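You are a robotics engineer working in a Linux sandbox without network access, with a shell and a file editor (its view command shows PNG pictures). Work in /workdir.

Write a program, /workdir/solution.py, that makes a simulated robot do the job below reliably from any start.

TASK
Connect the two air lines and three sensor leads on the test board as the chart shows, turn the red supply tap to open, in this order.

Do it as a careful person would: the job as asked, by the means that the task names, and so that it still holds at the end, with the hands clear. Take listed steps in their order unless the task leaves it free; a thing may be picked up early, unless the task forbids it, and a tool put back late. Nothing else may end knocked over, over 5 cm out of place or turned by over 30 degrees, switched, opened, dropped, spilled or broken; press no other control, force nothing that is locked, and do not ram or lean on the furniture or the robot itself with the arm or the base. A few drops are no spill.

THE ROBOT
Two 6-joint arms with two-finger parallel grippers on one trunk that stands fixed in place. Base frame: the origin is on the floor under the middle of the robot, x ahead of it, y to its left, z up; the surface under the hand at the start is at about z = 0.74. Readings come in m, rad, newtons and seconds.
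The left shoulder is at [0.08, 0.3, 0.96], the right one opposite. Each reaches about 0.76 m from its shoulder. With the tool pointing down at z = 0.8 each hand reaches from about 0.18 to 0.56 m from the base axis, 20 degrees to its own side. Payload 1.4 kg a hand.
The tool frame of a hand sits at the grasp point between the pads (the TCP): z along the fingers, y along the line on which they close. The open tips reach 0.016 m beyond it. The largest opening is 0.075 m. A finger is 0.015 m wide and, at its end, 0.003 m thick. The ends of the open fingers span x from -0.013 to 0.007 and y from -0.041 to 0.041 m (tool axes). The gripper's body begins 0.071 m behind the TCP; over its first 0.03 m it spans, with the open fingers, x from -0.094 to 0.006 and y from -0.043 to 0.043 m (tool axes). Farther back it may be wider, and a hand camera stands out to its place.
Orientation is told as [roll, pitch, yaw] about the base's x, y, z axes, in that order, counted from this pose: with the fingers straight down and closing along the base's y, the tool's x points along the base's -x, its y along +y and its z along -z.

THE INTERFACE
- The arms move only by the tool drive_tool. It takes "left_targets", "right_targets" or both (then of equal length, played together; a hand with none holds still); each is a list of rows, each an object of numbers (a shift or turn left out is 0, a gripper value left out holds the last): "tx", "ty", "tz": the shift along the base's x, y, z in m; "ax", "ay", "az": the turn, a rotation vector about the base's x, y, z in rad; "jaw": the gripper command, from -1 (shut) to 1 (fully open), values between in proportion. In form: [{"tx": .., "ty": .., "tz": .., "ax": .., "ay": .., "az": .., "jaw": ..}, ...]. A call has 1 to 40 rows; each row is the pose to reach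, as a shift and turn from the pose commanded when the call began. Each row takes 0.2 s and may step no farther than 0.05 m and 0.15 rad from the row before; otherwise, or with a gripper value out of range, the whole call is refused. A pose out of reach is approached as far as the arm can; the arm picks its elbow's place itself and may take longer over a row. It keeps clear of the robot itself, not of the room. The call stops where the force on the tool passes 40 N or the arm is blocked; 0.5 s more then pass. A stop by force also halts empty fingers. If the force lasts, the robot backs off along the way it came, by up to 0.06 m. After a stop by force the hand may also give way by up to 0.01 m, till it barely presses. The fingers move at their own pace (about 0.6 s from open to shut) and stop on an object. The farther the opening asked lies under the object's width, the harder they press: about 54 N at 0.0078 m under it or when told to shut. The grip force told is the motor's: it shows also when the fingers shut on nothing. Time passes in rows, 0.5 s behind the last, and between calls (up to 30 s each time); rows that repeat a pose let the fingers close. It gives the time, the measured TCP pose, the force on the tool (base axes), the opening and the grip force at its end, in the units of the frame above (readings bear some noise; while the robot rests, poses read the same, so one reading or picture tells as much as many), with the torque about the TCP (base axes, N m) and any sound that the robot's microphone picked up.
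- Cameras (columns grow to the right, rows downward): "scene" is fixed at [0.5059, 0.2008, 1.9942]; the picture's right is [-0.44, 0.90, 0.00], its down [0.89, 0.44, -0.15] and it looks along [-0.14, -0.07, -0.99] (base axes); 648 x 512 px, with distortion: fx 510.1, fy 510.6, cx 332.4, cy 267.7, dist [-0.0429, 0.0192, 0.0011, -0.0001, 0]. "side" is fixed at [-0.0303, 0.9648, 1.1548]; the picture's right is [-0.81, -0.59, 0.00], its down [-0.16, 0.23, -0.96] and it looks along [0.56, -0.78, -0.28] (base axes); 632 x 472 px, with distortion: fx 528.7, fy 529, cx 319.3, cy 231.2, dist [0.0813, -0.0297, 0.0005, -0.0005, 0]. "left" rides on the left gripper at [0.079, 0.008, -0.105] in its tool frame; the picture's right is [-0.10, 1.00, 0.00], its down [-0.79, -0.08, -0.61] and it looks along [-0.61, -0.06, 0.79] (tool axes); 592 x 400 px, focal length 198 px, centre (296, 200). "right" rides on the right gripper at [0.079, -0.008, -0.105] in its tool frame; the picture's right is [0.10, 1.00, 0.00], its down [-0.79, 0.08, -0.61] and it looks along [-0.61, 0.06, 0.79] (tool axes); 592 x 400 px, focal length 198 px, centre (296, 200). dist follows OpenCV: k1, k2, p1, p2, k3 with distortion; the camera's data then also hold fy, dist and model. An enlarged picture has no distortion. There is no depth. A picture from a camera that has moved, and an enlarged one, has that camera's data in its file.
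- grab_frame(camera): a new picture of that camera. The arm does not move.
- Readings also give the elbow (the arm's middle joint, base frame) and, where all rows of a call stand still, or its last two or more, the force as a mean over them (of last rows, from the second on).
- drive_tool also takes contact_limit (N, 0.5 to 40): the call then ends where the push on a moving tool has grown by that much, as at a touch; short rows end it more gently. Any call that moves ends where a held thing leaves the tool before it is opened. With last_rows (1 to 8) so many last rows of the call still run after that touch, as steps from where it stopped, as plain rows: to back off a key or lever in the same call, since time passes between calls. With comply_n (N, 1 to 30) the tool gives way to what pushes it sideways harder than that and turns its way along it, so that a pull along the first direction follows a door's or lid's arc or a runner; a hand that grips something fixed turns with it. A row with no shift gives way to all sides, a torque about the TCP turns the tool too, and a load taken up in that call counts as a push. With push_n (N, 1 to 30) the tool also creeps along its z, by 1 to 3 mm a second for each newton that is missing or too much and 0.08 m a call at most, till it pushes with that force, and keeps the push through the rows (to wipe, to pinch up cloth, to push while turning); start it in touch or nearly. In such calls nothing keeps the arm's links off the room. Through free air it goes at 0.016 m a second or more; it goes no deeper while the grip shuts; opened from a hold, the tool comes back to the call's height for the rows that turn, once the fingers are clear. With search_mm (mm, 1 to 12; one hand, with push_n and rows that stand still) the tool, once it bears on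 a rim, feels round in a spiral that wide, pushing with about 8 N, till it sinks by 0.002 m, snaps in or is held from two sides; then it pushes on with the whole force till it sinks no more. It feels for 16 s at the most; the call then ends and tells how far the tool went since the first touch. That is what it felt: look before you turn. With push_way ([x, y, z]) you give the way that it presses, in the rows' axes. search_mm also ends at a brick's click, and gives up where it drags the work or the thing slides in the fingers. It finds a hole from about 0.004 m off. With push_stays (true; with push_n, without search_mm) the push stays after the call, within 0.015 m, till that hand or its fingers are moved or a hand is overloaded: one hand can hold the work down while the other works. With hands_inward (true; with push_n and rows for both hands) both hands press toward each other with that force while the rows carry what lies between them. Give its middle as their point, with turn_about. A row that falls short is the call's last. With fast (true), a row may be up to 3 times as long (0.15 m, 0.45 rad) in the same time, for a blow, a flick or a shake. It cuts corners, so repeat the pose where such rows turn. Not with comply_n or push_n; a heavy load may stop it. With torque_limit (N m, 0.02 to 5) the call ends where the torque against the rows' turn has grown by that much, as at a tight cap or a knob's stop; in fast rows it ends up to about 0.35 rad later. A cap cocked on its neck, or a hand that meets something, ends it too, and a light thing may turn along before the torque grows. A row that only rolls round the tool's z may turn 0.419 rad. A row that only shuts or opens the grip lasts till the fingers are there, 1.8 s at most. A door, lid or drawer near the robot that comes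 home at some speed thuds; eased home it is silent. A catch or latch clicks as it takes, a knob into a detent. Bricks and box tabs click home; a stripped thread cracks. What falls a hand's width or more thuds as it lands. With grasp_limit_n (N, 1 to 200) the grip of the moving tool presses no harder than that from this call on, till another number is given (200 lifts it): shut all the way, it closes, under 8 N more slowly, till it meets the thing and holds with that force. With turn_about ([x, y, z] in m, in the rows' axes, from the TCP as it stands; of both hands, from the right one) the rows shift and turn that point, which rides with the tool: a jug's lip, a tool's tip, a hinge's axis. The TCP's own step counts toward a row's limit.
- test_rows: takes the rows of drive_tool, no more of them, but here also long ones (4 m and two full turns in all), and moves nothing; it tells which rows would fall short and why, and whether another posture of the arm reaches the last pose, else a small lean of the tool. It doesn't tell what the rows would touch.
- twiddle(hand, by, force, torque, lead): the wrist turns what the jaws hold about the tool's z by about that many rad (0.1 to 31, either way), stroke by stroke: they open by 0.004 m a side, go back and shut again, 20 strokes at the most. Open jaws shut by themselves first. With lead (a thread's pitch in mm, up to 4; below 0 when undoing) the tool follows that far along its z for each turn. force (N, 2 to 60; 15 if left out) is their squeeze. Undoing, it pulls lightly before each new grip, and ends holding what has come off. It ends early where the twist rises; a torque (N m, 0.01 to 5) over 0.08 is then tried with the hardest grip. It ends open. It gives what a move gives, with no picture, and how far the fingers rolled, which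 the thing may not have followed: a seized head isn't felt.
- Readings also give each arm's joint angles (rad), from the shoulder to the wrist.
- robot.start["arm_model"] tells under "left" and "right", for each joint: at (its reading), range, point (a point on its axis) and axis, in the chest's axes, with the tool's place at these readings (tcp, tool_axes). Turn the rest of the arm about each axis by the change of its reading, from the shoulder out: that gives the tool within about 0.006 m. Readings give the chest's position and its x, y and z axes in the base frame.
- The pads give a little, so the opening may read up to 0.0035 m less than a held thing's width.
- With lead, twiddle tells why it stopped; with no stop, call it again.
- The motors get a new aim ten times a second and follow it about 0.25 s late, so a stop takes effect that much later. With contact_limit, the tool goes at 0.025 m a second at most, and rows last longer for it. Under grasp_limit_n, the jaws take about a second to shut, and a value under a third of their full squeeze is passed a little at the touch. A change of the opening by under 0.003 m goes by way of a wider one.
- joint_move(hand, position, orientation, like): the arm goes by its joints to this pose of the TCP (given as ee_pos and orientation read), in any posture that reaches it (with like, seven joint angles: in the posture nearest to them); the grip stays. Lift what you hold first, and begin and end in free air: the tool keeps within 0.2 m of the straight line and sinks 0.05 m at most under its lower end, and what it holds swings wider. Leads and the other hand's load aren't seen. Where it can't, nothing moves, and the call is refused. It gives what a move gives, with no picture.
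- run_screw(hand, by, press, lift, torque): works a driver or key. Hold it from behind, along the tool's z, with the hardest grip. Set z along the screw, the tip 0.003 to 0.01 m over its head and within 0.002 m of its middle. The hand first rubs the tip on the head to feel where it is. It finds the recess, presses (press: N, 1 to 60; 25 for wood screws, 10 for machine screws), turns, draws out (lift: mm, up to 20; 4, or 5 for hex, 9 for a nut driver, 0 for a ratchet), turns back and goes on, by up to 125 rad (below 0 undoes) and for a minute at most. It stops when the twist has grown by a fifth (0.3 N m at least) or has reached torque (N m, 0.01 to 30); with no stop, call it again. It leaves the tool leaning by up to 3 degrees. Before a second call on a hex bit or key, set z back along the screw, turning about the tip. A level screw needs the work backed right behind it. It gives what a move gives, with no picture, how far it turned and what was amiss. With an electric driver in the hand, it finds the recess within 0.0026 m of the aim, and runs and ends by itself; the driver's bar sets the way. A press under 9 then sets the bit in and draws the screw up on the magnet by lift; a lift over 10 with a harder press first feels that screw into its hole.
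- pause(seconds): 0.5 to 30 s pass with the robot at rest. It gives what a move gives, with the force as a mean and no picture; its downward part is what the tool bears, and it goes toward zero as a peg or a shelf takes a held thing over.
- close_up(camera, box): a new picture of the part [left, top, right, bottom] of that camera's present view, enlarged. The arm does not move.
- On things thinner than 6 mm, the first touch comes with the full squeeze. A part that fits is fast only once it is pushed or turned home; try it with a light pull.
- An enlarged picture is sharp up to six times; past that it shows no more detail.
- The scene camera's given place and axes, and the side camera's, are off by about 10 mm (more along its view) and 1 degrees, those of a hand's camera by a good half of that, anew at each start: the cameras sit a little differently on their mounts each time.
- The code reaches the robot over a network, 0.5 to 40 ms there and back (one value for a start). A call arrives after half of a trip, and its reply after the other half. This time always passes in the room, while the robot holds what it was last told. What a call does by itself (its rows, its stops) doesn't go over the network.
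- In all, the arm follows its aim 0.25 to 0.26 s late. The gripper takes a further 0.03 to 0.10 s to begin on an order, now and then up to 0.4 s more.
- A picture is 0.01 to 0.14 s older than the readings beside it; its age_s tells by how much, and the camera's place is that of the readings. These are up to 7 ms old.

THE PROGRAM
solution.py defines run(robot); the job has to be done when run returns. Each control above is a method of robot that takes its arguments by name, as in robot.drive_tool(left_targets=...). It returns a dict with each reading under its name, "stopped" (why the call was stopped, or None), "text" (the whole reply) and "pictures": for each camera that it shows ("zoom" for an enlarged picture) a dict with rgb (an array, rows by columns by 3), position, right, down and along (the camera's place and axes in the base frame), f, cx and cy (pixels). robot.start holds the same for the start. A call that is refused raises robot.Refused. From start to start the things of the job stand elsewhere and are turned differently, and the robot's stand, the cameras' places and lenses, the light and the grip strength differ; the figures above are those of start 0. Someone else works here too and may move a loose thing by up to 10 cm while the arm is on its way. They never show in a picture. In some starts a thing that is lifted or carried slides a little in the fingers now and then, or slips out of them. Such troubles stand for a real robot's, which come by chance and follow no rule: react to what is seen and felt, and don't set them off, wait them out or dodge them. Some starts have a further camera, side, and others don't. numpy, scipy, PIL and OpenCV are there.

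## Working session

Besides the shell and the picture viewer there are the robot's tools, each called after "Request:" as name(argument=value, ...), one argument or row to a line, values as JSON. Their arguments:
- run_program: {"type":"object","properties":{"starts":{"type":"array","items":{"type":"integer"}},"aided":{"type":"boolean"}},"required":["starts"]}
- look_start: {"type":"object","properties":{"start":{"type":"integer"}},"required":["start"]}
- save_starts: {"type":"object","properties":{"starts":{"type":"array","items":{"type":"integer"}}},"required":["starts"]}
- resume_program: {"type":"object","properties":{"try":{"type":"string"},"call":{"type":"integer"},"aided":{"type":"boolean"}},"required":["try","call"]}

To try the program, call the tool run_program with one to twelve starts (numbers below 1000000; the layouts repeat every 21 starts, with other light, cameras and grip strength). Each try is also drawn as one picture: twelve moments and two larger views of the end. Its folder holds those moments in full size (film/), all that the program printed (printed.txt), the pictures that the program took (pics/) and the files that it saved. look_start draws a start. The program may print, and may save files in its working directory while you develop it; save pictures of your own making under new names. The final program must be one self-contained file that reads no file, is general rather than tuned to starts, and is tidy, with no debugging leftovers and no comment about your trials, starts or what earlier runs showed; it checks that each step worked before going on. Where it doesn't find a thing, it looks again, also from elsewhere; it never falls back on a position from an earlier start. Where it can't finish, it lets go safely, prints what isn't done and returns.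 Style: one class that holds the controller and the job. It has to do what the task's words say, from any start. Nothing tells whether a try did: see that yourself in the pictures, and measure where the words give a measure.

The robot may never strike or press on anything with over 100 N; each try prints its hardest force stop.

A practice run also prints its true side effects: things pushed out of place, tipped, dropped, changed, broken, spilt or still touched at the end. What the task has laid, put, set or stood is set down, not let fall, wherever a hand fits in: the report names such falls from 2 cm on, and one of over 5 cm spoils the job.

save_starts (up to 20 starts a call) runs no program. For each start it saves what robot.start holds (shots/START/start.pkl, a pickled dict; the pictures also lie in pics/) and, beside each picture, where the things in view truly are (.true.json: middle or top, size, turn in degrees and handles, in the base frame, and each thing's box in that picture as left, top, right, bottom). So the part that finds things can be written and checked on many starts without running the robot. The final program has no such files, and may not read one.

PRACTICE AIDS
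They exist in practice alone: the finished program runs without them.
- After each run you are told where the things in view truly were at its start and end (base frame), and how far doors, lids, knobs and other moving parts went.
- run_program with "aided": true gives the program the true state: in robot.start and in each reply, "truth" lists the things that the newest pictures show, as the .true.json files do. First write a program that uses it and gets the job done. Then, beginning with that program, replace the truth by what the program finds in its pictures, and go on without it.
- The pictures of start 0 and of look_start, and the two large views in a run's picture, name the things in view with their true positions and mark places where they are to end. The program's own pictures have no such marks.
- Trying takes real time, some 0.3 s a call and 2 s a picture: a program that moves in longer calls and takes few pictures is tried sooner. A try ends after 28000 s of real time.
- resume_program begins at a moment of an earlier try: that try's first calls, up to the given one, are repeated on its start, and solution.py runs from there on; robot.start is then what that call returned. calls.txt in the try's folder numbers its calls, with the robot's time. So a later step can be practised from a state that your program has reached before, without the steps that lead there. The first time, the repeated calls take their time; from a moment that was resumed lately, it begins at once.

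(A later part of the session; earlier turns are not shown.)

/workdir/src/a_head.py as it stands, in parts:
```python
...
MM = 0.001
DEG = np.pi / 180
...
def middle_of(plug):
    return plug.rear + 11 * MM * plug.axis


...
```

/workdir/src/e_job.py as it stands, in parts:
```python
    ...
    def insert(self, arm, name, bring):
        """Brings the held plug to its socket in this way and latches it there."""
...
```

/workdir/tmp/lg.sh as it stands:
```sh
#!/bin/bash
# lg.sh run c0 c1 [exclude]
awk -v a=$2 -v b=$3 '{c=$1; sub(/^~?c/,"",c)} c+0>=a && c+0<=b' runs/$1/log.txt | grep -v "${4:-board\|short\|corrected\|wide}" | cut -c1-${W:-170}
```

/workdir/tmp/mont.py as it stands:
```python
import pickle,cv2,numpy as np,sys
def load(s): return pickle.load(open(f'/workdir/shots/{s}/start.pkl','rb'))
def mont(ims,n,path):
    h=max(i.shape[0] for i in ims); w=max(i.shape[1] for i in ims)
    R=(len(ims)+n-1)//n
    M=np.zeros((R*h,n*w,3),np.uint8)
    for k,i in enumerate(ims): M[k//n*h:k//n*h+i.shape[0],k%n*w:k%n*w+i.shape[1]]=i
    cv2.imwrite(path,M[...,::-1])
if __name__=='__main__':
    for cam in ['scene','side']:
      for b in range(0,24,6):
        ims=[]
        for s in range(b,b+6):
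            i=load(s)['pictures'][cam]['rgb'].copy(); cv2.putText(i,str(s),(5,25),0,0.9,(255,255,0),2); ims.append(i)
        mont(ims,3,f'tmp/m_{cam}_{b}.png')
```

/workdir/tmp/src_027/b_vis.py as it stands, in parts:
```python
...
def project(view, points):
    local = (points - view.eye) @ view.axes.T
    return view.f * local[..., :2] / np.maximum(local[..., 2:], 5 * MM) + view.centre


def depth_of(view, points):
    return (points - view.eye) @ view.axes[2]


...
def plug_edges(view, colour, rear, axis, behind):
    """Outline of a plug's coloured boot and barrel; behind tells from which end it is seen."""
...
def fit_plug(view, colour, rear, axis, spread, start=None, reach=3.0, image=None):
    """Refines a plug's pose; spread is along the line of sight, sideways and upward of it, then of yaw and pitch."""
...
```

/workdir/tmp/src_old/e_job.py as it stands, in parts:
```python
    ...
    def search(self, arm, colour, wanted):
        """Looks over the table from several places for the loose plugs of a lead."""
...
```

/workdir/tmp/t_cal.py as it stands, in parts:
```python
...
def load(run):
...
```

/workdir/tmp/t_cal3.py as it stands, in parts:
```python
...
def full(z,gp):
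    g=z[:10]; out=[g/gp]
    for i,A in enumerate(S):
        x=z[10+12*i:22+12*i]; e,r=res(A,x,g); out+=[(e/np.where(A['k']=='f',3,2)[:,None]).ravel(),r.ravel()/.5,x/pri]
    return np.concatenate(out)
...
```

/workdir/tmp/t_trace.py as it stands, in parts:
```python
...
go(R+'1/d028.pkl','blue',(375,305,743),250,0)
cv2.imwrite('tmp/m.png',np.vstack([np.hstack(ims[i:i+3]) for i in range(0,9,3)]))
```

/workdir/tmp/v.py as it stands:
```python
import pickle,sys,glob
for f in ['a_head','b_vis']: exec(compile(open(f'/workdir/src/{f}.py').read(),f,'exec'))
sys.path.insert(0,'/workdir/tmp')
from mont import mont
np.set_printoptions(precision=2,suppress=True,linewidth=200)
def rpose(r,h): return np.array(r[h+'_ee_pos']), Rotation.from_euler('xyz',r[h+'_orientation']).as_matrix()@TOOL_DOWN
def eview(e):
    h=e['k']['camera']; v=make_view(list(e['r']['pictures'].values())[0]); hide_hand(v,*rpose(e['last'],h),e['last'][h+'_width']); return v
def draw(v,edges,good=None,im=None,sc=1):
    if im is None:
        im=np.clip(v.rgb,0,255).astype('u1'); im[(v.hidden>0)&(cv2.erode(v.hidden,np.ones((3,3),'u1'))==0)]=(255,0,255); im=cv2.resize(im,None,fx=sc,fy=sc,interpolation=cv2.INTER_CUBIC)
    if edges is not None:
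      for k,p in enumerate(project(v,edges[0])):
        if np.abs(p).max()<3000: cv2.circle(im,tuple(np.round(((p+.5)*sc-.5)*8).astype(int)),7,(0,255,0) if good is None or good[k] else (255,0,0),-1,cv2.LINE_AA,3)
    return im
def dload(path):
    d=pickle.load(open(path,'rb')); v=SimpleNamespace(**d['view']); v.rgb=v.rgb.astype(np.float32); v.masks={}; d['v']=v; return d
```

```bash
cd /workdir; W=110 tmp/lg.sh 028_start9 78 163 'board\|short\|held\|TEXT' | sed 's/((.*) (\(.*\)))/\1/' ; W=110 tmp/lg.sh 028_start4 640 740 'board\|short\|held\|TEXT'
```

```text
c78 t140 carried 436 291 782 0
c82 t142 tip [-5.3 -1.5 0.9] [-0.22 0.33]
c84 t143 tip [0.05 -0.82 0.22] [-0.03 0.21]
c86 t144 pressed 12 [1.9 -0.2 0.9] [-11.5 0.0 -3.0] 436 291 782 0
c91 t148 tip [-3.4 -3.3 2.4] [-0.85 0.43]
c93 t150 tip [-1.5 -3.2 0.4] [-1.25 0.32]
c95 t151 tip [-2.0 -1.8 0.4] [-1.49 0.38]
c97 t152 tip [-0.1 -1.6 0.8] [-2.0 -0.0]
c99 t153 tip [-0.53 -0.63 0.88] [-2.3 0.1]
c101 t155 pressed 12 [0.8 -0.4 1.8] [-12.6 -0.2 -5.2] 436 291 782 0
c106 t159 tip [-4.1 -2.2 -0.0] [-1.05 0.01]
c108 t161 tip [-0.1 -2.0 -0.3] [-1.16 -0.17]
c110 t162 tip [-0.10 -0.56 -0.12] [-1.15 -0.23]
c112 t163 pressed 12 [2.1 -0.1 0.8] [-12.5 -1.3 -2.9] 436 291 782 0
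c117 t167 tip [-5.0 -0.4 1.5] [-0.50 0.44]
c119 t169 tip [-0.1 0.3 2.0] [-0.21 0.35]
c121 t170 pressed 12 [0.5 0.4 2.0] [-12.5 -0.6 -3.2] 436 291 782 0
c126 t175 tip [-1.17 -0.62 1.07] [-0.33 0.94]
c128 t176 tip [-0.1 -0.5 -2.8] [-0.35 0.71]
c130 t177 pressed 12 [-0.0 -0.5 -2.9] [-17.2 0.5 -0.1] 436 291 782 0
c135 t181 tip [-0.6 -2.5 2.9] [-0.72 0.56]
c137 t183 tip [1.08 0.48 0.48] [-0.50 0.58]
c139 t184 tip [1.39 0.44 0.93] [-0.46 0.64]
c141 t185 tip [1.00 0.39 1.21] [-0.37 0.73]
c143 t186 tip [-0.1 1.9 0.4] [-0.42 0.86]
c145 t187 pressed 12 [1.9 0.2 0.9] [-14.6 -2.0 -3.2] 436 291 782 0
c150 t191 tip [-2.5 -2.9 1.8] [0.10 0.35]
c152 t193 tip [-0.0 -3.1 -0.7] [-0.19 0.16]
c154 t194 tip [-0.3 -2.6 0.6] [0.15 0.00]
c156 t195 tip [-0.3 -2.4 0.8] [0.07 0.04]
c158 t196 tip [-0.3 -2.6 -0.4] [0.10 -0.06]
c160 t197 pressed 12 [0.1 -2.5 -0.5] [-16.1 -1.5 1.3] 436 291 782 0
c162 t200 SETBACK the blue plug did not latch in OPEN
c162 t200 rest [384 511 748] 0
c162 t200 lane 0 1 0.305
c163 t208 carried 436 291 782 0
c640 t999 carried ((373 -226 750 245) (387 -159 797 0))
c644 t1001 tip [-10.2 -0.4 -0.1] [0.6 -2.4]
c646 t1003 tip [-2.7 -0.4 0.2] [0.27 0.14]
c648 t1004 tip [-1.9 -1.6 0.3] [0.68 0.16]
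c650 t1005 tip [-1.9 -1.5 0.4] [0.59 0.19]
c652 t1006 tip [-1.8 -1.4 0.7] [0.34 0.37]
c655 t1008 tip [-6.7 -3.1 1.7] [-0.06 -0.87]
c657 t1010 tip [-2.3 -1.0 2.1] [-0.01 -0.57]
c659 t1011 tip [-1.7 -0.4 0.4] [0.05 -0.51]
c661 t1012 pressed 12 [-0.55 0.12 0.44] [-7.5 -0.3 -4.4] ((377 -232 749 238) (424 -152 782 0))
c666 t1017 tip [-4.9 -3.0 3.6] [-0.4 2.2]
c668 t1019 tip [-1.9 0.1 1.2] [0.19 -0.06]
c670 t1020 tip [-1.39 0.05 0.97] [0.36 0.01]
c672 t1021 pressed 12 [2.8 0.2 1.2] [-9.0 -0.3 -3.9] ((377 -232 750 239) (428 -152 783 0))
c677 t1025 tip [2.4 0.2 0.7] [-0.14 0.46]
c679 t1026 tip [2.4 0.2 0.7] [-0.36 1.27]
c681 t1028 tip [2.3 0.2 0.7] [-0.8 2.1]
c683 t1029 tip [2.0 0.2 0.9] [-0.22 0.90]
c685 t1030 tip [2.0 0.2 0.6] [-0.5 2.0]
c688 t1032 tip [-6.3 -1.4 2.4] [0.12 0.20]
c690 t1034 tip [-6.1 -1.2 -2.5] [-0.03 -0.18]
c692 t1035 tip [-4.3 -0.4 -2.5] [-0.02 -0.93]
c694 t1037 tip [-3.1 -1.1 -1.9] [0.0 -1.9]
c696 t1038 tip [-4.9 -2.2 -2.4] [0.05 -0.90]
c699 t1040 tip [-11.0 -4.4 -2.9] [0.3 -1.9]
c701 t1041 tip [-3.0 -3.0 -2.0] [-0.48 -0.70]
c703 t1043 tip [-3.6 -3.7 -2.1] [-1.09 -1.29]
c705 t1044 tip [-3.3 -2.7 -1.1] [-1.6 -1.9]
c707 t1046 pressed 12 [-2.7 -2.6 -0.4] [-11.2 -0.6 -1.1] ((377 -232 749 238) (423 -154 782 -2))
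c712 t1050 tip [-12.4 -3.0 -2.6] [0.20 -1.14]
c714 t1052 tip [-2.3 0.9 1.3] [0.3 -1.6]
c716 t1054 tip [-3.0 1.0 2.5] [0.07 -1.09]
c718 t1055 tip [-2.5 0.2 2.2] [0.2 -1.5]
c720 t1056 tip [-2.1 0.4 1.0] [0.3 -1.8]
c722 t1058 pressed 12 [1.9 0.4 0.3] [-10.0 -1.4 -4.8] ((377 -232 749 238) (427 -152 782 -1))
c727 t1062 tip [-7.2 -4.0 -3.6] [-0.61 -0.23]
c729 t1064 tip [-2.9 -1.9 -2.7] [-0.63 -0.62]
c731 t1065 tip [-2.9 -1.8 -1.8] [-0.62 -0.83]
c733 t1066 tip [-3.2 -1.9 -3.2] [-0.74 -1.37]
c735 t1068 tip [-2.8 -1.9 -4.4] [-0.6 -2.3]
c738 t1069 tip [-7.9 -4.0 -2.4] [0.01 -1.15]
c740 t1071 tip [-2.9 -1.6 -2.1] [0.21 -1.18]
```

```bash
cd /workdir; grep -l 'search_mm' runs/*/solution.py tmp/*.py 2>/dev/null | head -20; ls; ls tmp | tr '\n' ' '
```

```text
runs/011_start4/solution.py
tmp/x_search.py
__pycache__
build.sh
pics
runs
shots
solution.py
src
start0
tmp
a.png an1.py an2.py an3.py an4.py an5.py b.png b_vis_old.py ba.py base.py bf.pkl cal.pkl carries.py dbg.py e.py e1.py edit1.py edit2.py edit3.py kin.py land.py lg.sh m.png m_scene_0.png m_scene_12.png m_scene_18.png m_scene_6.png m_side_0.png m_side_12.png m_side_18.png m_side_6.png mk_replay.py mont.py mp.py new.txt o.png old.txt raw.py recon.py run_dev.py src_017 src_026 src_027 src_old sub.py sum.sh t1.py t2.py t_b2.py t_board.py t_cal.py t_cal2.py t_cal3.py t_cam.py t_clut.py t_dims.py t_dims2.py t_dyn.py t_env.py t_find.py t_fr.py t_free.py t_high.py t_hue.py t_kin.py t_kin2.py t_lost.py t_lost2.py t_mask.py t_noise.py t_plug.py t_reach.py t_screw.py t_smoke.py t_stand.py t_stiff.py t_stiff2.py t_stiff3.py t_surv.py t_tap.py t_tips.py t_top.py t_trace.py t_tw.py tiperr.py top.py truth.py v.py x1.py x_carry.py x_dyn.py x_id.py x_search.py 
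```

```bash
cd /workdir; cat tmp/x_search.py; cat runs/011_start4/printed.txt runs/011_start4/log.txt 2>/dev/null | cut -c1-260 | head -40
```

```text
def run(robot):
    j = BoardJob(Proxy(robot))
    for hand, colour, name in (('left','blue','OPEN'),('right','yellow','X1')):
        arm = j.arms[hand]
        j.calibrate(arm); j.find_board(arm)
        plugs = j.search(arm, colour, 2)
        plug = min(plugs, key=lambda p: arm.side*p.rear[1]); _, pitch, roll = plan_grip(arm, plug)
        try: held = j.pick(arm, plug, pitch, roll)
        except Setback as e: dbg('FAIL', e); continue
        j.carry(arm, held, name, 0); j.see_socket(arm, held, name, 20*MM)
        first = True
        for off in ((3,0),(0,3),(-3,0),(0,-3),(3,3),(-3,-3)):
            position, axes = j.socket_pose(arm, held, name, 4*MM, 0)
            j.settle(arm, position + np.r_[0,off]*MM, axes, 1*MM, 2)
            if first: j.measure_held(arm, held); first = False
            j.report(arm, held, name, f'before {off}')
            j.sounds=''
            j.now = j.robot.drive_tool(**{f'{hand}_targets': [{}]*3}, push_n=8, search_mm=5, push_way=arm.board[1][:,0].tolist())
            j.report(arm, held, name, 'searched')
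            if j.now.get('heard'): break
            j.now = j.robot.drive_tool(**{f'{hand}_targets': [{'tx':-0.02},{'tx':-0.04}]}, contact_limit=0.5)
            j.report(arm, held, name, 'resync')
            arm.aim = j.joints(arm); arm.friction = np.stack([np.zeros(6), SLACK], 1)
            position, axes = j.pose(arm)
            j.move(arm, (position - 20*MM*X, axes), free=False)
            j.report(arm, held, name, 'back')
            j.measure_held(arm, held)
        j.release(arm)
        j.travel(arm, np.array([0.33, arm.side * 0.45, 0.92]), attitude(0))
c4 t4 calibrate left ([-7.1 -0.5 -1.6] [-7.1 -0.9 -1.9])
c7 t7<1> board 265 0.782 [-4.4 1.1 -1.5] [-0.5 0.9 -1.9]
c10 t10<2> found blue [372 356 742] -4.7 1
c10 t10<3> found blue [377 406 741] -4.78 1
c11 t10<4> found blue [372 356 742] -4.9 0.833
c14 t14<5> sight [379 356 746] -5.1 0.596 1
c16 t15<6> sight [377 359 747] -4.89 0.62 1
c18 t17<7> sight [377 359 747] -4.83 0.841 0.975
c18 t17 grip miss [-1.38 -1.09 0.44] [-1.0 -0.8 8.6]
c19 t19 width 0.0136
c21 t22<8> board 137 0.89 [-6.8 -0.5 1.6] [0.5 0.5 -2.2]
c24 t25<9> held [7.9 -0.2 8.9] [-0.90 0.00 0.44] was [8.4 -0.0 9.1] [-0.89 0.00 0.46] 0.568 0.824
c25 t25<10> board 129 0.854 [0.2 1.9 1.2] [0.5 0.6 -2.0]
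c25 t25 before (3, 0) [-7.1 2.2 -2.4] [-0.17 0.37] [-1.0 0.2 -3.7] ((400 379 748 11) (412 301 781 0))
c26 t44 TEXT (the left tool went since the first touch: [0.0031, 0.0019, 0.0022])
c27 t44<11> board 133 0.816 [2.4 0.0 0.6] [0.1 -0.4 -2.2]
c27 t44 searched [0.7 3.1 -9.6] [-1.1 -15.4] [-10.1 -0.3 -0.8] ((403 381 748 15) (421 303 781 -2))
c28 t46 TEXT (stopped in row 1 (left hand): the force on the tool changed by as much as was asked; the commanded pose now lies on the row's line, as far along as the tool got)
c28 t46 STOPPED stopped in row 1 (left hand): the force on the tool changed by as much as was asked; the commanded pose now lies on the row's line, as far along as the tool got
c29 t46<12> board 131 0.819 [-2.9 -0.3 -2.0] [-0.1 0.1 -2.2]
c29 t46 resync [0.5 3.3 -9.1] [-1.0 -15.6] [0.30 0.70 -0.30] ((403 382 748 15) (421 303 782 -2))
c31 t47<13> board 88 0.854 [-0.55 0.52 0.86] [0.0 -0.1 -1.8]
c31 t47 back [-15.3 2.9 -11.8] [-1.4 -15.2] [4.7 -0.1 -1.6] ((403 381 748 12) (404 302 779 -2))
c32 t47<14> held [7.9 -0.2 8.8] [-0.89 0.00 0.45] was [7.9 -0.2 8.9] [-0.90 0.00 0.44] 0.568 0.824
c35 t50<15> board 143 0.822 [0.72 0.02 0.31] [0.4 0.5 -2.1]
c35 t50 before (0, 3) [-6.2 1.4 0.7] [0.54 0.31] [3.3 0.5 -2.2] ((403 379 748 11) (413 300 783 0))
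c36 t60 TEXT (the left tool went since the first touch: [0.0046, 0.0, 0.0022] stopped in row 3 (left hand): it sank and bears again, or is held from two sides; the commanded pose is now the measured one)
c36 t60 STOPPED stopped in row 3 (left hand): it sank and bears again, or is held from two sides; the commanded pose is now the measured one
c37 t60<16> board 143 0.856 [0.35 -0.48 -0.78] [0.2 0.1 -2.3]
c37 t60 searched [9.8 0.1 -1.4] [0.4 -7.9] [-9.7 0.1 4.8] ((405 381 748 15) (429 299 786 0))
c38 t61 TEXT (stopped in row 1 (left hand): the force on the tool changed by as much as was asked; the commanded pose now lies on the row's line, as far along as the tool got)
c38 t61 STOPPED stopped in row 1 (left hand): the force on the tool changed by as much as was asked; the commanded pose now lies on the row's line, as far along as the tool got
c39 t61<17> board 137 0.811 [-0.22 0.42 0.06] [0.2 0.2 -2.1]
c39 t61 resync [9.8 -0.0 -1.3] [0.3 -7.7] [-0.40 0.40 0.50] ((405 381 748 15) (429 299 786 0))
c41 t63<18> board 146 0.849 [-0.40 0.37 0.70] [0.4 0.3 -2.0]
c41 t63 back [9.5 0.3 -0.5] [0.2 -3.5] [8.6 -1.1 -5.2] ((405 380 748 16) (429 299 784 0))
c42 t63<19> held [7.8 -0.4 8.8] [-0.90 0.00 0.44] was [7.9 -0.2 8.8] [-0.89 0.00 0.45] 0.567 0.824
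c43 t64   lag [6.0 -32.0 11.0 11.0 8.0 11.0] exp [8.0 -19.0 13.0 -20.0 14.0 15.0] miss [4.3 -0.1 -2.4]
c44 t66   lag [-5.0 -14.0 -14.0 -8.0 -9.0 -17.0] exp [-8.0 -19.0 -13.0 20.0 -14.0 -15.0] miss [-6.2 0.2 -0.4]
c45 t66<20> board 120 0.845 [0.78 -0.73 0.06] [0.3 0.4 -2.2]
```

```bash
cd /workdir; cat > tmp/presses.py <<'EOF'
import sys,re,numpy as np,pickle
sys.path.insert(0,'tmp'); from raw import raw
SOCK={"SHUT":135.9,"OPEN":84.0,"A":26.0,"B":-26.0,"X1":-89.3,"X2":-140.6,"X3":-192.0,"CAP":-256.2,"JAW":-312.5,"END":-368.8}
COL=dict(A='blue',OPEN='blue',B='red',SHUT='red',X1='yellow',JAW='yellow',X2='green',CAP='green',X3='grey',END='grey')
rows=[]
for d in sys.argv[1:]:
    R=raw(d); tap=None
    for c in R:
        for t in R[c][2].get('truth') or []:
            if 'tap' in t['name']: tap=np.array(t['centre'])*1000
        if tap is not None: break
    if tap is None: continue
    def true(c,n):
        P=[t for t in R[c][2].get('truth') or [] if t['name'].startswith(COL[n]) and 'plug' in t['name']]
        if not P: return np.full(3,np.nan)
        s=tap+[-45,SOCK[n],-52]; air=COL[n] in('blue','red')
        t=min(P,key=lambda t:np.linalg.norm(np.array(t['centre'])*1000-s)); a=np.radians(t['yaw']+90)
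        return np.array(t['centre'])*1000+(27.5 if air else 25)*np.array([np.cos(a),np.sin(a),0])-s
    name=None; last=None; cur=None; n=0
    for l in open(d+'/log.txt'):
        w=l.lstrip('~').split()
        if len(w)<4: continue
        if w[2]=='=====': name=w[4]; last=None; k=0; n=0
        elif name not in SOCK: continue
        elif w[2]=='tip':
            v=re.findall(r'\[(.*?)\]',l); last=dict(est=np.array(v[0].split(),float),ang=np.array(v[1].split(),float),true=true(int(w[0][1:]),name),name=name,run=d[5:],c=w[0],after=[],snap=0); n+=1
        elif w[2] in('pressed','snap'):
            if last: cur=last; cur['k']=k; cur['n']=n; n=0; k+=1; rows.append(cur); last=None
            if cur is None: continue
            if w[2]=='snap': cur['snap']=int(w[3])
            else: cur['after'].append((np.array(re.search(r'\[(.*?)\]',l).group(1).split(),float),true(int(w[0][1:]),name)))
pickle.dump(rows,open('tmp/presses.pkl','wb'))
np.set_printoptions(precision=1,suppress=True,linewidth=200)
for nm in SOCK:
    S=[r for r in rows if r['name']==nm]; F=[r for r in S if r['k']==0]
    print(nm,'first',len(F),'ok',sum(r['snap']>0 for r in F),'by force',[sum(r['snap']==f for r in S) for f in (12,20,27,0)],'mean tips %.1f'%np.mean([r['n'] for r in F]),'err',np.nanmedian([r['est']-r['true'] for r in F],0))
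EOF
python3 tmp/presses.py runs/023_* runs/026_* ; python3 tmp/presses.py runs/028_*; python3 tmp/presses.py runs/023_* runs/026_* runs/028_* >/dev/null; python3 - <<'EOF'
import pickle,numpy as np
np.set_printoptions(precision=1,suppress=True,linewidth=200)
rows=pickle.load(open('/workdir/tmp/presses.pkl','rb'))
for r in rows:
    if not r['snap'] and r['k']==0: print(r['run'],r['c'],r['name'],r['n'],'est',r['est'],r['ang'],'true',r['true'],'->',*r['after'][-1])
EOF
```

```text
SHUT first 14 ok 10 by force [0, 14, 0, 7] mean tips 4.6 err [ 0.9 -0.6 -1.3]
OPEN first 12 ok 12 by force [0, 10, 2, 0] mean tips 4.8 err [ 1.  -0.1 -1.4]
A first 19 ok 15 by force [0, 19, 0, 6] mean tips 3.9 err [ 0.5  0.2 -1. ]
B first 16 ok 14 by force [0, 15, 1, 3] mean tips 4.3 err [ 0.  -0.2 -0.9]
X1 first 16 ok 14 by force [0, 16, 0, 4] mean tips 5.4 err [ 1.   0.3 -1.7]
X2 first 16 ok 10 by force [0, 16, 0, 14] mean tips 5.1 err [ 1.1 -0.2 -1.6]
X3 first 16 ok 13 by force [0, 16, 0, 5] mean tips 4.6 err [ 1.  -0.6 -1.6]
CAP first 16 ok 16 by force [0, 16, 0, 0] mean tips 4.5 err [ 0.9 -0.9 -1. ]
JAW first 17 ok 13 by force [0, 17, 0, 7] mean tips 3.2 err [ 0.9 -1.4 -1.1]
END first 16 ok 15 by force [0, 15, 1, 1] mean tips 3.6 err [ 2.3 -1.6 -1. ]
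SHUT first 8 ok 3 by force [0, 6, 2, 11] mean tips 6.6 err [ 1.1 -0.2 -1.5]
OPEN first 15 ok 7 by force [0, 13, 1, 24] mean tips 5.7 err [ 0.   0.  -1.1]
A first 9 ok 9 by force [0, 9, 0, 0] mean tips 4.0 err [ 0.8  0.3 -0.3]
B first 8 ok 7 by force [0, 7, 0, 5] mean tips 2.5 err [ 1.1 -0.  -1.2]
X1 first 8 ok 8 by force [0, 8, 0, 0] mean tips 4.1 err [ 0.6 -0.2 -1.5]
X2 first 8 ok 6 by force [0, 8, 0, 4] mean tips 8.9 err [ 0.5 -0.4 -1.5]
X3 first 7 ok 3 by force [0, 5, 0, 13] mean tips 4.7 err [ 0.6 -1.  -1.5]
CAP first 9 ok 7 by force [0, 9, 0, 3] mean tips 5.6 err [ 0.5 -1.1 -0.9]
JAW first 8 ok 5 by force [0, 8, 0, 6] mean tips 7.6 err [ 1.  -1.  -0.9]
END first 9 ok 6 by force [0, 7, 1, 10] mean tips 4.4 err [ 1.5 -1.3 -0.8]
023_start0 c151 SHUT 3 est [-0.1 -0.5  0.7] [-0.6  0.7] true [-0.5  0.1  1. ] -> [ 1.6 -0.4  0.4] [0.5 0.1 1. ]
023_start0 c296 X1 9 est [ -0.2  -1.4 -12.4] [ 0.4 -0.6] true [ -2.   -1.7 -11. ] -> [  0.   -1.5 -12.2] [ -1.   -1.7 -11. ]
023_start0 c451 X2 4 est [-1.5  0.7  0.5] [ 0.7 -0.4] true [-2.   0.6  2. ] -> [-0.3  1.5  1.2] [-1.  2.  3.]
023_start1 c203 A 6 est [ 0.1 -0.3  1. ] [-1.5 -0.3] true [-55.5   0.5   2. ] -> [0.8 0.  1.1] [-54.5   2.    2. ]
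023_start1 c740 JAW 3 est [-1.  -0.4  0.3] [ 1.7 -0.1] true [-2.   0.9  1. ] -> [-0.  -0.1  0.7] [-1.   0.9  1. ]
023_start1 c940 X2 7 est [-0.9 -0.1  0.9] [ 0.5 -1.5] true [-2.   0.2  3. ] -> [-0.3 -0.3  0.5] [-1.  -0.4  2. ]
023_start2 c81 SHUT 5 est [-0.6 -0.2 -0.1] [-0.1  1.5] true [-1.5  0.1  0. ] -> [ 1.8 -0.2  0.6] [0.5 0.1 1. ]
023_start2 c218 JAW 3 est [-0.3  0.6  0.6] [0.8 0.2] true [-2.   1.9  2. ] -> [0.8 0.7 1. ] [-1.   1.9  2. ]
023_start2 c255 X1 2 est [-1.1 -0.5  0.6] [ 1.  -0.6] true [-2.  -0.7  2. ] -> [-0.3 -1.2  0.8] [-1.  -1.7  2. ]
023_start2 c356 X2 8 est [-0.5  0.4  1.2] [-0.3 -1.4] true [-2.   0.2  4. ] -> [0.4 1.1 1.5] [-1.   1.2  4. ]
023_start4 c209 JAW 2 est [-1.3 -0.2  0.5] [0.6 0.1] true [-3.   0.5  1. ] -> [-0.  -0.1  1.5] [-1.   1.5  2. ]
023_start4 c350 X2 9 est [ 0.2 -0.6 -4.4] [ 0.6 -0.8] true [-1.  -0.4 -3. ] -> [ 0.3 -0.7 -5.5] [-1.  -0.4 -4. ]
023_start7 c402 X2 6 est [-0.9  0.2  1.1] [ 0.5 -1.6] true [-2.   0.6  3. ] -> [-0.6  0.4  1.6] [-1.   0.6  4. ]
023_start7 c462 END 4 est [-1.4  0.2 -0.6] [ 0.1 -0.4] true [-7.   1.8  2. ] -> [3.6 1.4 2.9] [-2.   2.8  6. ]
023_start7 c518 X3 9 est [0.5 1.9 2.5] [ 0.5 -0.5] true [-2.  2.  5.] -> [0.9 1.5 2.9] [-2.  2.  5.]
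026_start1 c76 SHUT 2 est [ 0.2 -0.7  0.5] [-0.   0.2] true [-0.5 -0.4  1. ] -> [ 0.8 -0.4  0.9] [0.5 0.6 2. ]
026_start1 c141 A 3 est [-0.3  0.2  0.1] [-0.7  0.6] true [-55.5   0.    1. ] -> [ 0.6 -0.   0.6] [-54.5   0.5   1. ]
026_start1 c272 JAW 4 est [-1.5 -0.4 -0.2] [0.4 0.1] true [-2.   0.5  1. ] -> [-0.2 -0.4  0.7] [-1.   0.5  1. ]
026_start14 c483 X3 5 est [-0.7 -0.8  0.5] [ 0.3 -0.4] true [-2.  0.  2.] -> [ 0.1 -1.4  0.8] [-1. -1.  2.]
026_start15 c53 B 3 est [-1.4  0.9  0.1] [-0.1  0.7] true [-1.5  1.   1. ] -> [ 0.6 -0.   1.1] [0.5 0.  1. ]
026_start15 c482 X3 9 est [ -0.9  -2.1 -10.1] [ 0.3 -1.5] true [-2.  -1.4 -8. ] -> [-0.8 -2.2 -9.9] [-1.  -1.4 -8. ]
026_start3 c166 A 4 est [-0.8  0.2  0.8] [-0.1  0.1] true [-1.5  0.   2. ] -> [0.5 0.2 1.2] [0.5 0.  2. ]
026_start4 c227 B 6 est [-1.4 -0.  -0.1] [-0.3  0.8] true [-1.5 -0.5  0. ] -> [ 0.6 -0.   1.1] [ 0.5 -0.5  1. ]
026_start4 c268 SHUT 4 est [-0.6 -0.9 -0.3] [-0.8  0.5] true [-1.5 -0.9  1. ] -> [ 2.1 -0.3  0.3] [ 0.5 -0.4  1. ]
026_start4 c511 X2 9 est [ -1.1  -0.7 -10.1] [ 0.7 -1. ] true [-53.   -0.4  -8. ] -> [  0.4  -0.7 -10.2] [-52.   -0.8  -8. ]
026_start6 c123 A 4 est [-0.7  0.   0.2] [-0.9 -1.3] true [-1.5  0.   2. ] -> [ 2.5 -0.   0.2] [3.5 0.  1. ]
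028_start10 c126 SHUT 5 est [-0.8 -0.5  0.3] [0.4 0.1] true [-1.5 -0.9  1. ] -> [ 1.2 -0.2  0.3] [0.5 0.1 1. ]
028_start10 c166 B 2 est [-1.5  0.1 -0.7] [-0.2  0.8] true [-7.5  0.   2. ] -> [ 4.6 -0.7  3.1] [-1.5 -1.   6. ]
028_start10 c326 JAW 5 est [-0.9  1.1  0.3] [-0.1 -0.3] true [-2.   2.1  2. ] -> [0.2 1.5 0.9] [-1.   3.1  2. ]
028_start11 c57 SHUT 4 est [-0.5 -0.7 -0.1] [-0.4 -1.2] true [-1.5  0.1  2. ] -> [ 1.5 -0.7  0.7] [0.5 0.1 2. ]
028_start11 c341 CAP 4 est [ 0.6 -0.5  0.9] [-0.   1.3] true [-1.   1.2  1. ] -> [ 0.9 -0.4  0.8] [-1.   1.2  1. ]
028_start11 c527 X3 3 est [0.1 0.3 0.2] [ 0.3 -1.5] true [-7.1  3.2  5. ] -> [13.3  0.1  0.5] [5.9 2.7 4. ]
028_start12 c422 X3 4 est [ 0.6 -1.   0. ] [0.2 0.5] true [-7.1  1.2  5. ] -> [ 6.2 -1.   2.8] [-2.1  1.2  6. ]
028_start13 c62 SHUT 7 est [-1.8 -1.1 -0.3] [-0.  -0.5] true [-2.5 -0.9  1. ] -> [ 1.  -0.4  0.7] [0.5 0.1 2. ]
028_start13 c182 OPEN 2 est [-1.3 -0.6  0.7] [ 0.5 -0.6] true [-1.5 -1.   2. ] -> [ 0.4 -0.2  1.1] [0.5 0.  2. ]
028_start13 c350 JAW 10 est [-2.2 -1.3  0.6] [-0.9  0.1] true [-3.  -0.4  1. ] -> [-0.9 -1.2  1.9] [-1.  -0.4  2. ]
028_start13 c557 X2 7 est [-1.9  0.6  0.2] [-0.1 -0.8] true [-3.  -0.3  2. ] -> [-0.7  0.1  1.2] [-1.   0.2  2. ]
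028_start4 c59 OPEN 7 est [-0.1 -1.1  0.5] [0.7 0.2] true [-0.5 -1.   1. ] -> [1.4 0.  0.9] [0.5 0.5 2. ]
028_start4 c326 CAP 14 est [-2.3 -2.6 -0.5] [ 0.1 -1.4] true [-2.  -2.2  0. ] -> [-2.1 -2.8 -0.2] [-1.  -1.8  1. ]
028_start4 c448 JAW 14 est [-0.4 -4.8 -0.3] [-1.2  0.7] true [-1.  -3.4  1. ] -> [-0.3 -4.9 -0.2] [-1.  -3.4  1. ]
028_start4 c542 END 2 est [-0.4 -0.7  0.6] [-0.3 -0.1] true [-3.   0.4  2. ] -> [ 1.1 -1.4  1.3] [-1.   0.4  3. ]
028_start4 c659 END 8 est [-1.7 -0.4  0.4] [ 0.1 -0.5] true [-1.   1.8  1. ] -> [-0.6  0.1  0.4] [0.  1.8 0. ]
028_start6 c69 SHUT 10 est [-0.7 -0.4 -0.2] [ 1.1 -0.5] true [-2.5 -0.4  2. ] -> [ 1.7 -0.3  0.7] [ 0.5 -0.4  2. ]
028_start6 c328 OPEN 10 est [-0.7  0.4  0.9] [0.1 0. ] true [-0.5  0.   2. ] -> [-0.6  0.1  0.9] [0.5 0.  1. ]
028_start6 c401 OPEN 7 est [-1.3 -0.1  1.2] [-0.8  1.2] true [-0.5 -0.5  1. ] -> [-0.4 -0.1  1.1] [0.5 0.5 1. ]
028_start6 c494 OPEN 14 est [-2.2  1.3  2.5] [1.8 1.2] true [-1.5  1.   3. ] -> [-2.1  1.3  2.7] [-1.5  1.   3. ]
028_start6 c747 OPEN 14 est [-2.4  1.1  3.9] [0.8 0.1] true [-1.5  1.5  4. ] -> [-2.3  1.   4. ] [-1.5  1.5  5. ]
028_start6 c1136 X3 3 est [-1.8 -0.6 -0.4] [ 1.3 -0.3] true [-1.   0.4  0. ] -> [ 2.6 -0.4 -0.1] [ 4.   0.4 -1. ]
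028_start8 c86 OPEN 7 est [-2.2  0.6  0.9] [ 0.3 -0.1] true [-2.5  1.5  2. ] -> [-0.3  0.2  2.2] [-0.5  0.5  3. ]
028_start8 c202 SHUT 14 est [-0.3 -2.3  0.2] [-0.3  0.1] true [-1.5 -1.9  1. ] -> [ 1.2 -0.7  1.2] [0.5 0.1 2. ]
028_start8 c529 X2 14 est [-5.5 -0.3 -8.2] [ 0.7 -1.7] true [-6.   0.9 -6. ] -> [-1.1  0.4 -6.5] [-1.   1.9 -5. ]
028_start8 c651 END 5 est [-1.   1.1 -0.1] [0.9 0.5] true [-3.   3.2  1. ] -> [1.1 1.7 1.2] [-1.   3.2  2. ]
028_start9 c84 OPEN 2 est [ 0.1 -0.8  0.2] [-0.   0.2] true [-1.5 -1.   1. ] -> [ 1.9 -0.2  0.9] [0.5 0.  2. ]
028_start9 c636 X3 14 est [-0.5 -3.2 -1.5] [-0.4 -1. ] true [-2.  -2.4  0. ] -> [ 0.4 -2.5 -0.5] [-1.  -2.4  1. ]
```

```bash
cd /workdir; python3 - <<'EOF'
import pickle,numpy as np
np.set_printoptions(precision=1,suppress=True,linewidth=200)
rows=pickle.load(open('/workdir/tmp/presses.pkl','rb'))
for kind,names in (('air',('A','B','OPEN','SHUT')),('sensor',('X1','X2','X3','CAP','JAW','END'))):
    S=[r for r in rows if r['name'] in names]
    print(kind,len(S))
    ent=lambda r: r['snap']>0 or r['after'][0][1][0]>2.5
    print(' by est z (|y|<1):',[(z,'%d/%d'%(sum(ent(r) for r in Q),len(Q))) for z in np.arange(-3,3.1,0.5) for Q in [[r for r in S if abs(r['est'][1])<1 and abs(r['est'][2]-z)<=0.25]] if Q])
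    print(' by true z (|y|<1):',[(z,'%d/%d'%(sum(ent(r) for r in Q),len(Q))) for z in np.arange(-4,5) for Q in [[r for r in S if abs(r['est'][1])<1 and abs(r['true'][2]-z)<=0.5]] if Q])
    print(' by est y (z<0.3):',[(z,'%d/%d'%(sum(ent(r) for r in Q),len(Q))) for z in np.arange(-3,3.1,0.5) for Q in [[r for r in S if -2.5<r['est'][2]<0.3 and abs(r['est'][1]-z)<=0.25]] if Q])
    print(' by est x:',[(z,'%d/%d'%(sum(ent(r) for r in Q),len(Q))) for z in np.arange(-3,5) for Q in [[r for r in S if abs(r['est'][1])<1 and abs(r['est'][2])<1 and abs(r['est'][0]-z)<=0.5]] if Q])
    A=np.array([r['after'][0][0] for r in S if r['snap'] and r['after']]); T=np.array([r['after'][0][1] for r in S if r['snap'] and r['after']])
    print(' after 12N, est',np.percentile(A,[5,25,50,75,95],axis=0).T,'true',np.nanpercentile(T,[5,25,50,75,95],axis=0).T)
EOF
```

```text
air 155
 by est z (|y|<1): [(np.float64(-3.0), '0/1'), (np.float64(-2.0), '1/1'), (np.float64(-1.5), '5/5'), (np.float64(-1.0), '5/5'), (np.float64(-0.5), '24/28'), (np.float64(0.0), '24/34'), (np.float64(0.5), '20/27'), (np.float64(1.0), '12/24'), (np.float64(1.5), '2/8'), (np.float64(2.0), '0/2')]
 by true z (|y|<1): [(np.int64(-2), '0/1'), (np.int64(-1), '8/8'), (np.int64(0), '15/18'), (np.int64(1), '43/58'), (np.int64(2), '26/41'), (np.int64(3), '0/4'), (np.int64(4), '0/1')]
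 by est y (z<0.3): [(np.float64(-2.5), '0/2'), (np.float64(-1.5), '0/1'), (np.float64(-1.0), '10/13'), (np.float64(-0.5), '16/21'), (np.float64(0.0), '19/25'), (np.float64(0.5), '19/19'), (np.float64(1.0), '4/6'), (np.float64(2.5), '0/2'), (np.float64(3.0), '0/1')]
 by est x: [(np.int64(-2), '0/4'), (np.int64(-1), '30/43'), (np.int64(0), '36/47'), (np.int64(1), '14/14'), (np.int64(2), '1/1')]
 after 12N, est [[ 4.7  7.6  8.3  8.8  9.8]
 [-0.4 -0.2 -0.1 -0.   0.2]
 [-0.1  0.2  0.5  0.7  0.9]] true [[ 3.5  7.5  7.5  8.5  8.5]
 [-0.5  0.   0.   0.1  0.5]
 [ 0.   0.   1.   1.   1. ]]
sensor 210
 by est z (|y|<1): [(np.float64(-1.5), '5/5'), (np.float64(-1.0), '23/23'), (np.float64(-0.5), '46/47'), (np.float64(0.0), '30/33'), (np.float64(0.5), '32/44'), (np.float64(1.0), '10/19'), (np.float64(1.5), '1/10'), (np.float64(2.0), '0/4')]
 by true z (|y|<1): [(np.int64(-3), '0/1'), (np.int64(-1), '2/2'), (np.int64(0), '45/46'), (np.int64(1), '62/67'), (np.int64(2), '32/43'), (np.int64(3), '5/18'), (np.int64(4), '1/5')]
 by est y (z<0.3): [(np.float64(-3.0), '0/2'), (np.float64(-2.5), '0/3'), (np.float64(-1.0), '5/6'), (np.float64(-0.5), '20/22'), (np.float64(0.0), '41/42'), (np.float64(0.5), '40/43'), (np.float64(1.0), '5/6')]
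 by est x: [(np.int64(-2), '5/8'), (np.int64(-1), '57/67'), (np.int64(0), '57/61'), (np.int64(1), '6/8'), (np.int64(2), '4/5'), (np.int64(3), '1/1'), (np.int64(4), '1/1')]
 after 12N, est [[ 3.6  4.6  5.2  5.7  6.6]
 [-0.1  0.2  0.3  0.5  0.7]
 [-1.  -0.6 -0.4 -0.   0.7]] true [[-40.6   4.    4.    4.    5. ]
 [  0.1   0.6   1.2   1.5   2.2]
 [ -1.    0.    0.    1.    1. ]]
```

```bash
cd /workdir; cat > tmp/mkds.py <<'EOF'
import sys,re,numpy as np,pickle
sys.path.insert(0,'tmp'); from raw import raw
SOCK={"SHUT":135.9,"OPEN":84.0,"A":26.0,"B":-26.0,"X1":-89.3,"X2":-140.6,"X3":-192.0,"CAP":-256.2,"JAW":-312.5,"END":-368.8}
COL=dict(A='blue',OPEN='blue',B='red',SHUT='red',X1='yellow',JAW='yellow',X2='green',CAP='green',X3='grey',END='grey')
out=[]
for d in sys.argv[1:]:
    R=raw(d); tap=None
    for c in R:
        for t in R[c][2].get('truth') or []:
            if 'tap' in t['name']: tap=np.array(t['centre'])*1000
        if tap is not None: break
    cur=None
    for l in open(d+'/log.txt'):
        w=l.lstrip('~').split()
        if len(w)<4: continue
        f=lambda: d+'/d%03d.pkl'%int(re.search(r'<(\d+)>',w[1]).group(1))
        if w[2]=='=====': cur=dict(name=w[4],run=d,c=w[0],e=[],held=None,grip=None,sight=None); out.append(cur)
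        elif cur is None: continue
        elif w[2]=='sight' and not cur['held'] and not cur['grip']: cur['sight']=f()
        elif w[2]=='grip' and not cur['held']: cur['grip']=f()
        elif w[2]=='held' and not cur['held']: cur['held']=f()
        elif w[2]=='tip' and cur['name'] in SOCK and len(cur['e'])<5:
            est=np.array(re.search(r'\[(.*?)\]',l).group(1).split(),float); c=int(w[0][1:]); n=cur['name']
            P=[t for t in R[c][2].get('truth') or [] if t['name'].startswith(COL[n]) and 'plug' in t['name']]
            if not P: continue
            s=tap+[-45,SOCK[n],-52]; air=COL[n] in('blue','red')
            t=min(P,key=lambda t:np.linalg.norm(np.array(t['centre'])*1000-s)); a=np.radians(t['yaw']+90); a=(a+np.pi/2)%np.pi-np.pi/2
            cur['e'].append(est-(np.array(t['centre'])*1000+(27.5 if air else 25)*np.array([np.cos(a),np.sin(a),0])-s))
out=[o for o in out if o['e'] and o['held']]
for o in out: o['e']=np.median(o['e'],0)
pickle.dump(out,open('tmp/ds.pkl','wb')); print(len(out))
E=np.array([o['e'] for o in out]); print(np.percentile(E,[0,2,16,50,84,98,100],axis=0).T.round(1))
EOF
python3 tmp/mkds.py runs/023_* runs/026_* runs/028_*
cat > tmp/t_depth.py <<'EOF'
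exec(open('tmp/v.py').read())
ds=pickle.load(open('tmp/ds.pkl','rb')); res=[]
for o in ds:
    if not o['grip']: continue
    row=[o['e'][0]]
    for key in ('sight','grip'):
        d=dload(o[key]); v,p=d['v'],d['plug']
        fits=[fit_plug(v,p.colour,p.rear,p.axis,(6*MM,3*MM,3*MM,3*DEG,3*DEG),(s*MM,0,0,0,0),1.2) for s in (0,-4,-8,4)]
        b=max(fits,key=lambda f:f.count); row+=[b.params[0]/MM,b.count,fits[0].count]
    res.append(row); o['row']=row
res=np.array(res); pickle.dump(res,open('tmp/res.pkl','wb'))
for k in (1,4):
    new=res[:,0]+0.8*res[:,k]; print('old',np.percentile(res[:,0],[0,2,16,50,84,98,100]),'new',np.percentile(new,[0,2,16,50,84,98,100]))
for o in ds:
    if 'row' in o and (abs(o['row'][0]-0.9)>2.2 or abs(o['row'][0]+0.8*o['row'][4]-0.9)>2.2): print(o['grip'],o['name'],np.array(o['row']))
EOF
python3 tmp/t_depth.py
```

```text
250
[[-1.7 -0.8 -0.   0.7  1.6  4.1  7.7]
 [-4.5 -2.  -1.4 -0.4  0.1  0.6  0.9]
 [-4.7 -2.7 -1.6 -1.1 -0.5  0.3  0.9]]
old [-1.7  -0.8   0.05  0.78  1.6   4.13  7.67] new [-1.83 -0.76 -0.01  0.75  1.5   3.38  7.88]
old [-1.7  -0.8   0.05  0.78  1.6   4.13  7.67] new [-1.68 -0.76 -0.02  0.63  1.29  3.47  7.88]
runs/023_start1/d354.pkl END [ 3.29  0.08 35.   31.    0.04 26.   26.  ]
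runs/023_start2/d194.pkl END [ 4.2   0.04 34.   34.   -0.93 35.   35.  ]
runs/023_start4/d209.pkl END [ 4.11 -0.84 34.   31.   -0.75 31.   29.  ]
runs/023_start7/d212.pkl END [ 4.8  -0.51 24.   23.   -0.72 18.   17.  ]
runs/026_start15/d136.pkl END [-0.8   0.06 34.   34.   -0.66 35.   33.  ]
runs/028_start10/d065.pkl B [ 6.02 -3.64 35.   35.   -5.03 35.   33.  ]
runs/028_start11/d223.pkl X3 [ 7.15 -0.66 21.   18.   -0.34 18.   17.  ]
runs/028_start12/d174.pkl X3 [ 7.67  0.27 22.   20.    0.27 20.   20.  ]
runs/028_start6/d492.pkl X3 [-1.7  -0.17 32.   30.    0.02 33.   33.  ]
runs/028_start9/d130.pkl SHUT [ 4.1  -3.1  39.   37.   -2.52 31.   31.  ]
runs/028_start9/d243.pkl END [ 3.   -0.22 36.   32.    0.76 31.   31.  ]
```

```bash
cd /workdir; cat > tmp/t_show.py <<'EOF'
exec(open('tmp/v.py').read())
ds=pickle.load(open('tmp/ds.pkl','rb')); rows=[]
for o in ds:
    if o['e'][0]>4.5:
        ims=[]
        for key in ('sight','grip','held'):
            d=dload(o[key]); v,p=d['v'],d['plug']
            e=plug_edges(v,p.colour,p.rear,p.axis,True); sc=int(round(2*1188/v.f*depth_of(v,p.rear)/0.125)); sc=max(sc,2)
            im=draw(v,e,p.good,sc=sc); c=np.round(project(v,middle_of(p)-5*MM*p.axis)*sc).astype(int)
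            im=cv2.copyMakeBorder(im,300,300,300,300,cv2.BORDER_CONSTANT)[c[1]+300-200:c[1]+300+200,c[0]+300-200:c[0]+300+200].copy()
            cv2.putText(im,o[key][5:],(4,14),0,0.5,(255,255,0)); ims.append(im)
        rows.append(np.vstack(ims))
cv2.imwrite('tmp/m.png',np.hstack(rows)[...,::-1])
EOF
python3 tmp/t_show.py
```

```text
(no output)
```

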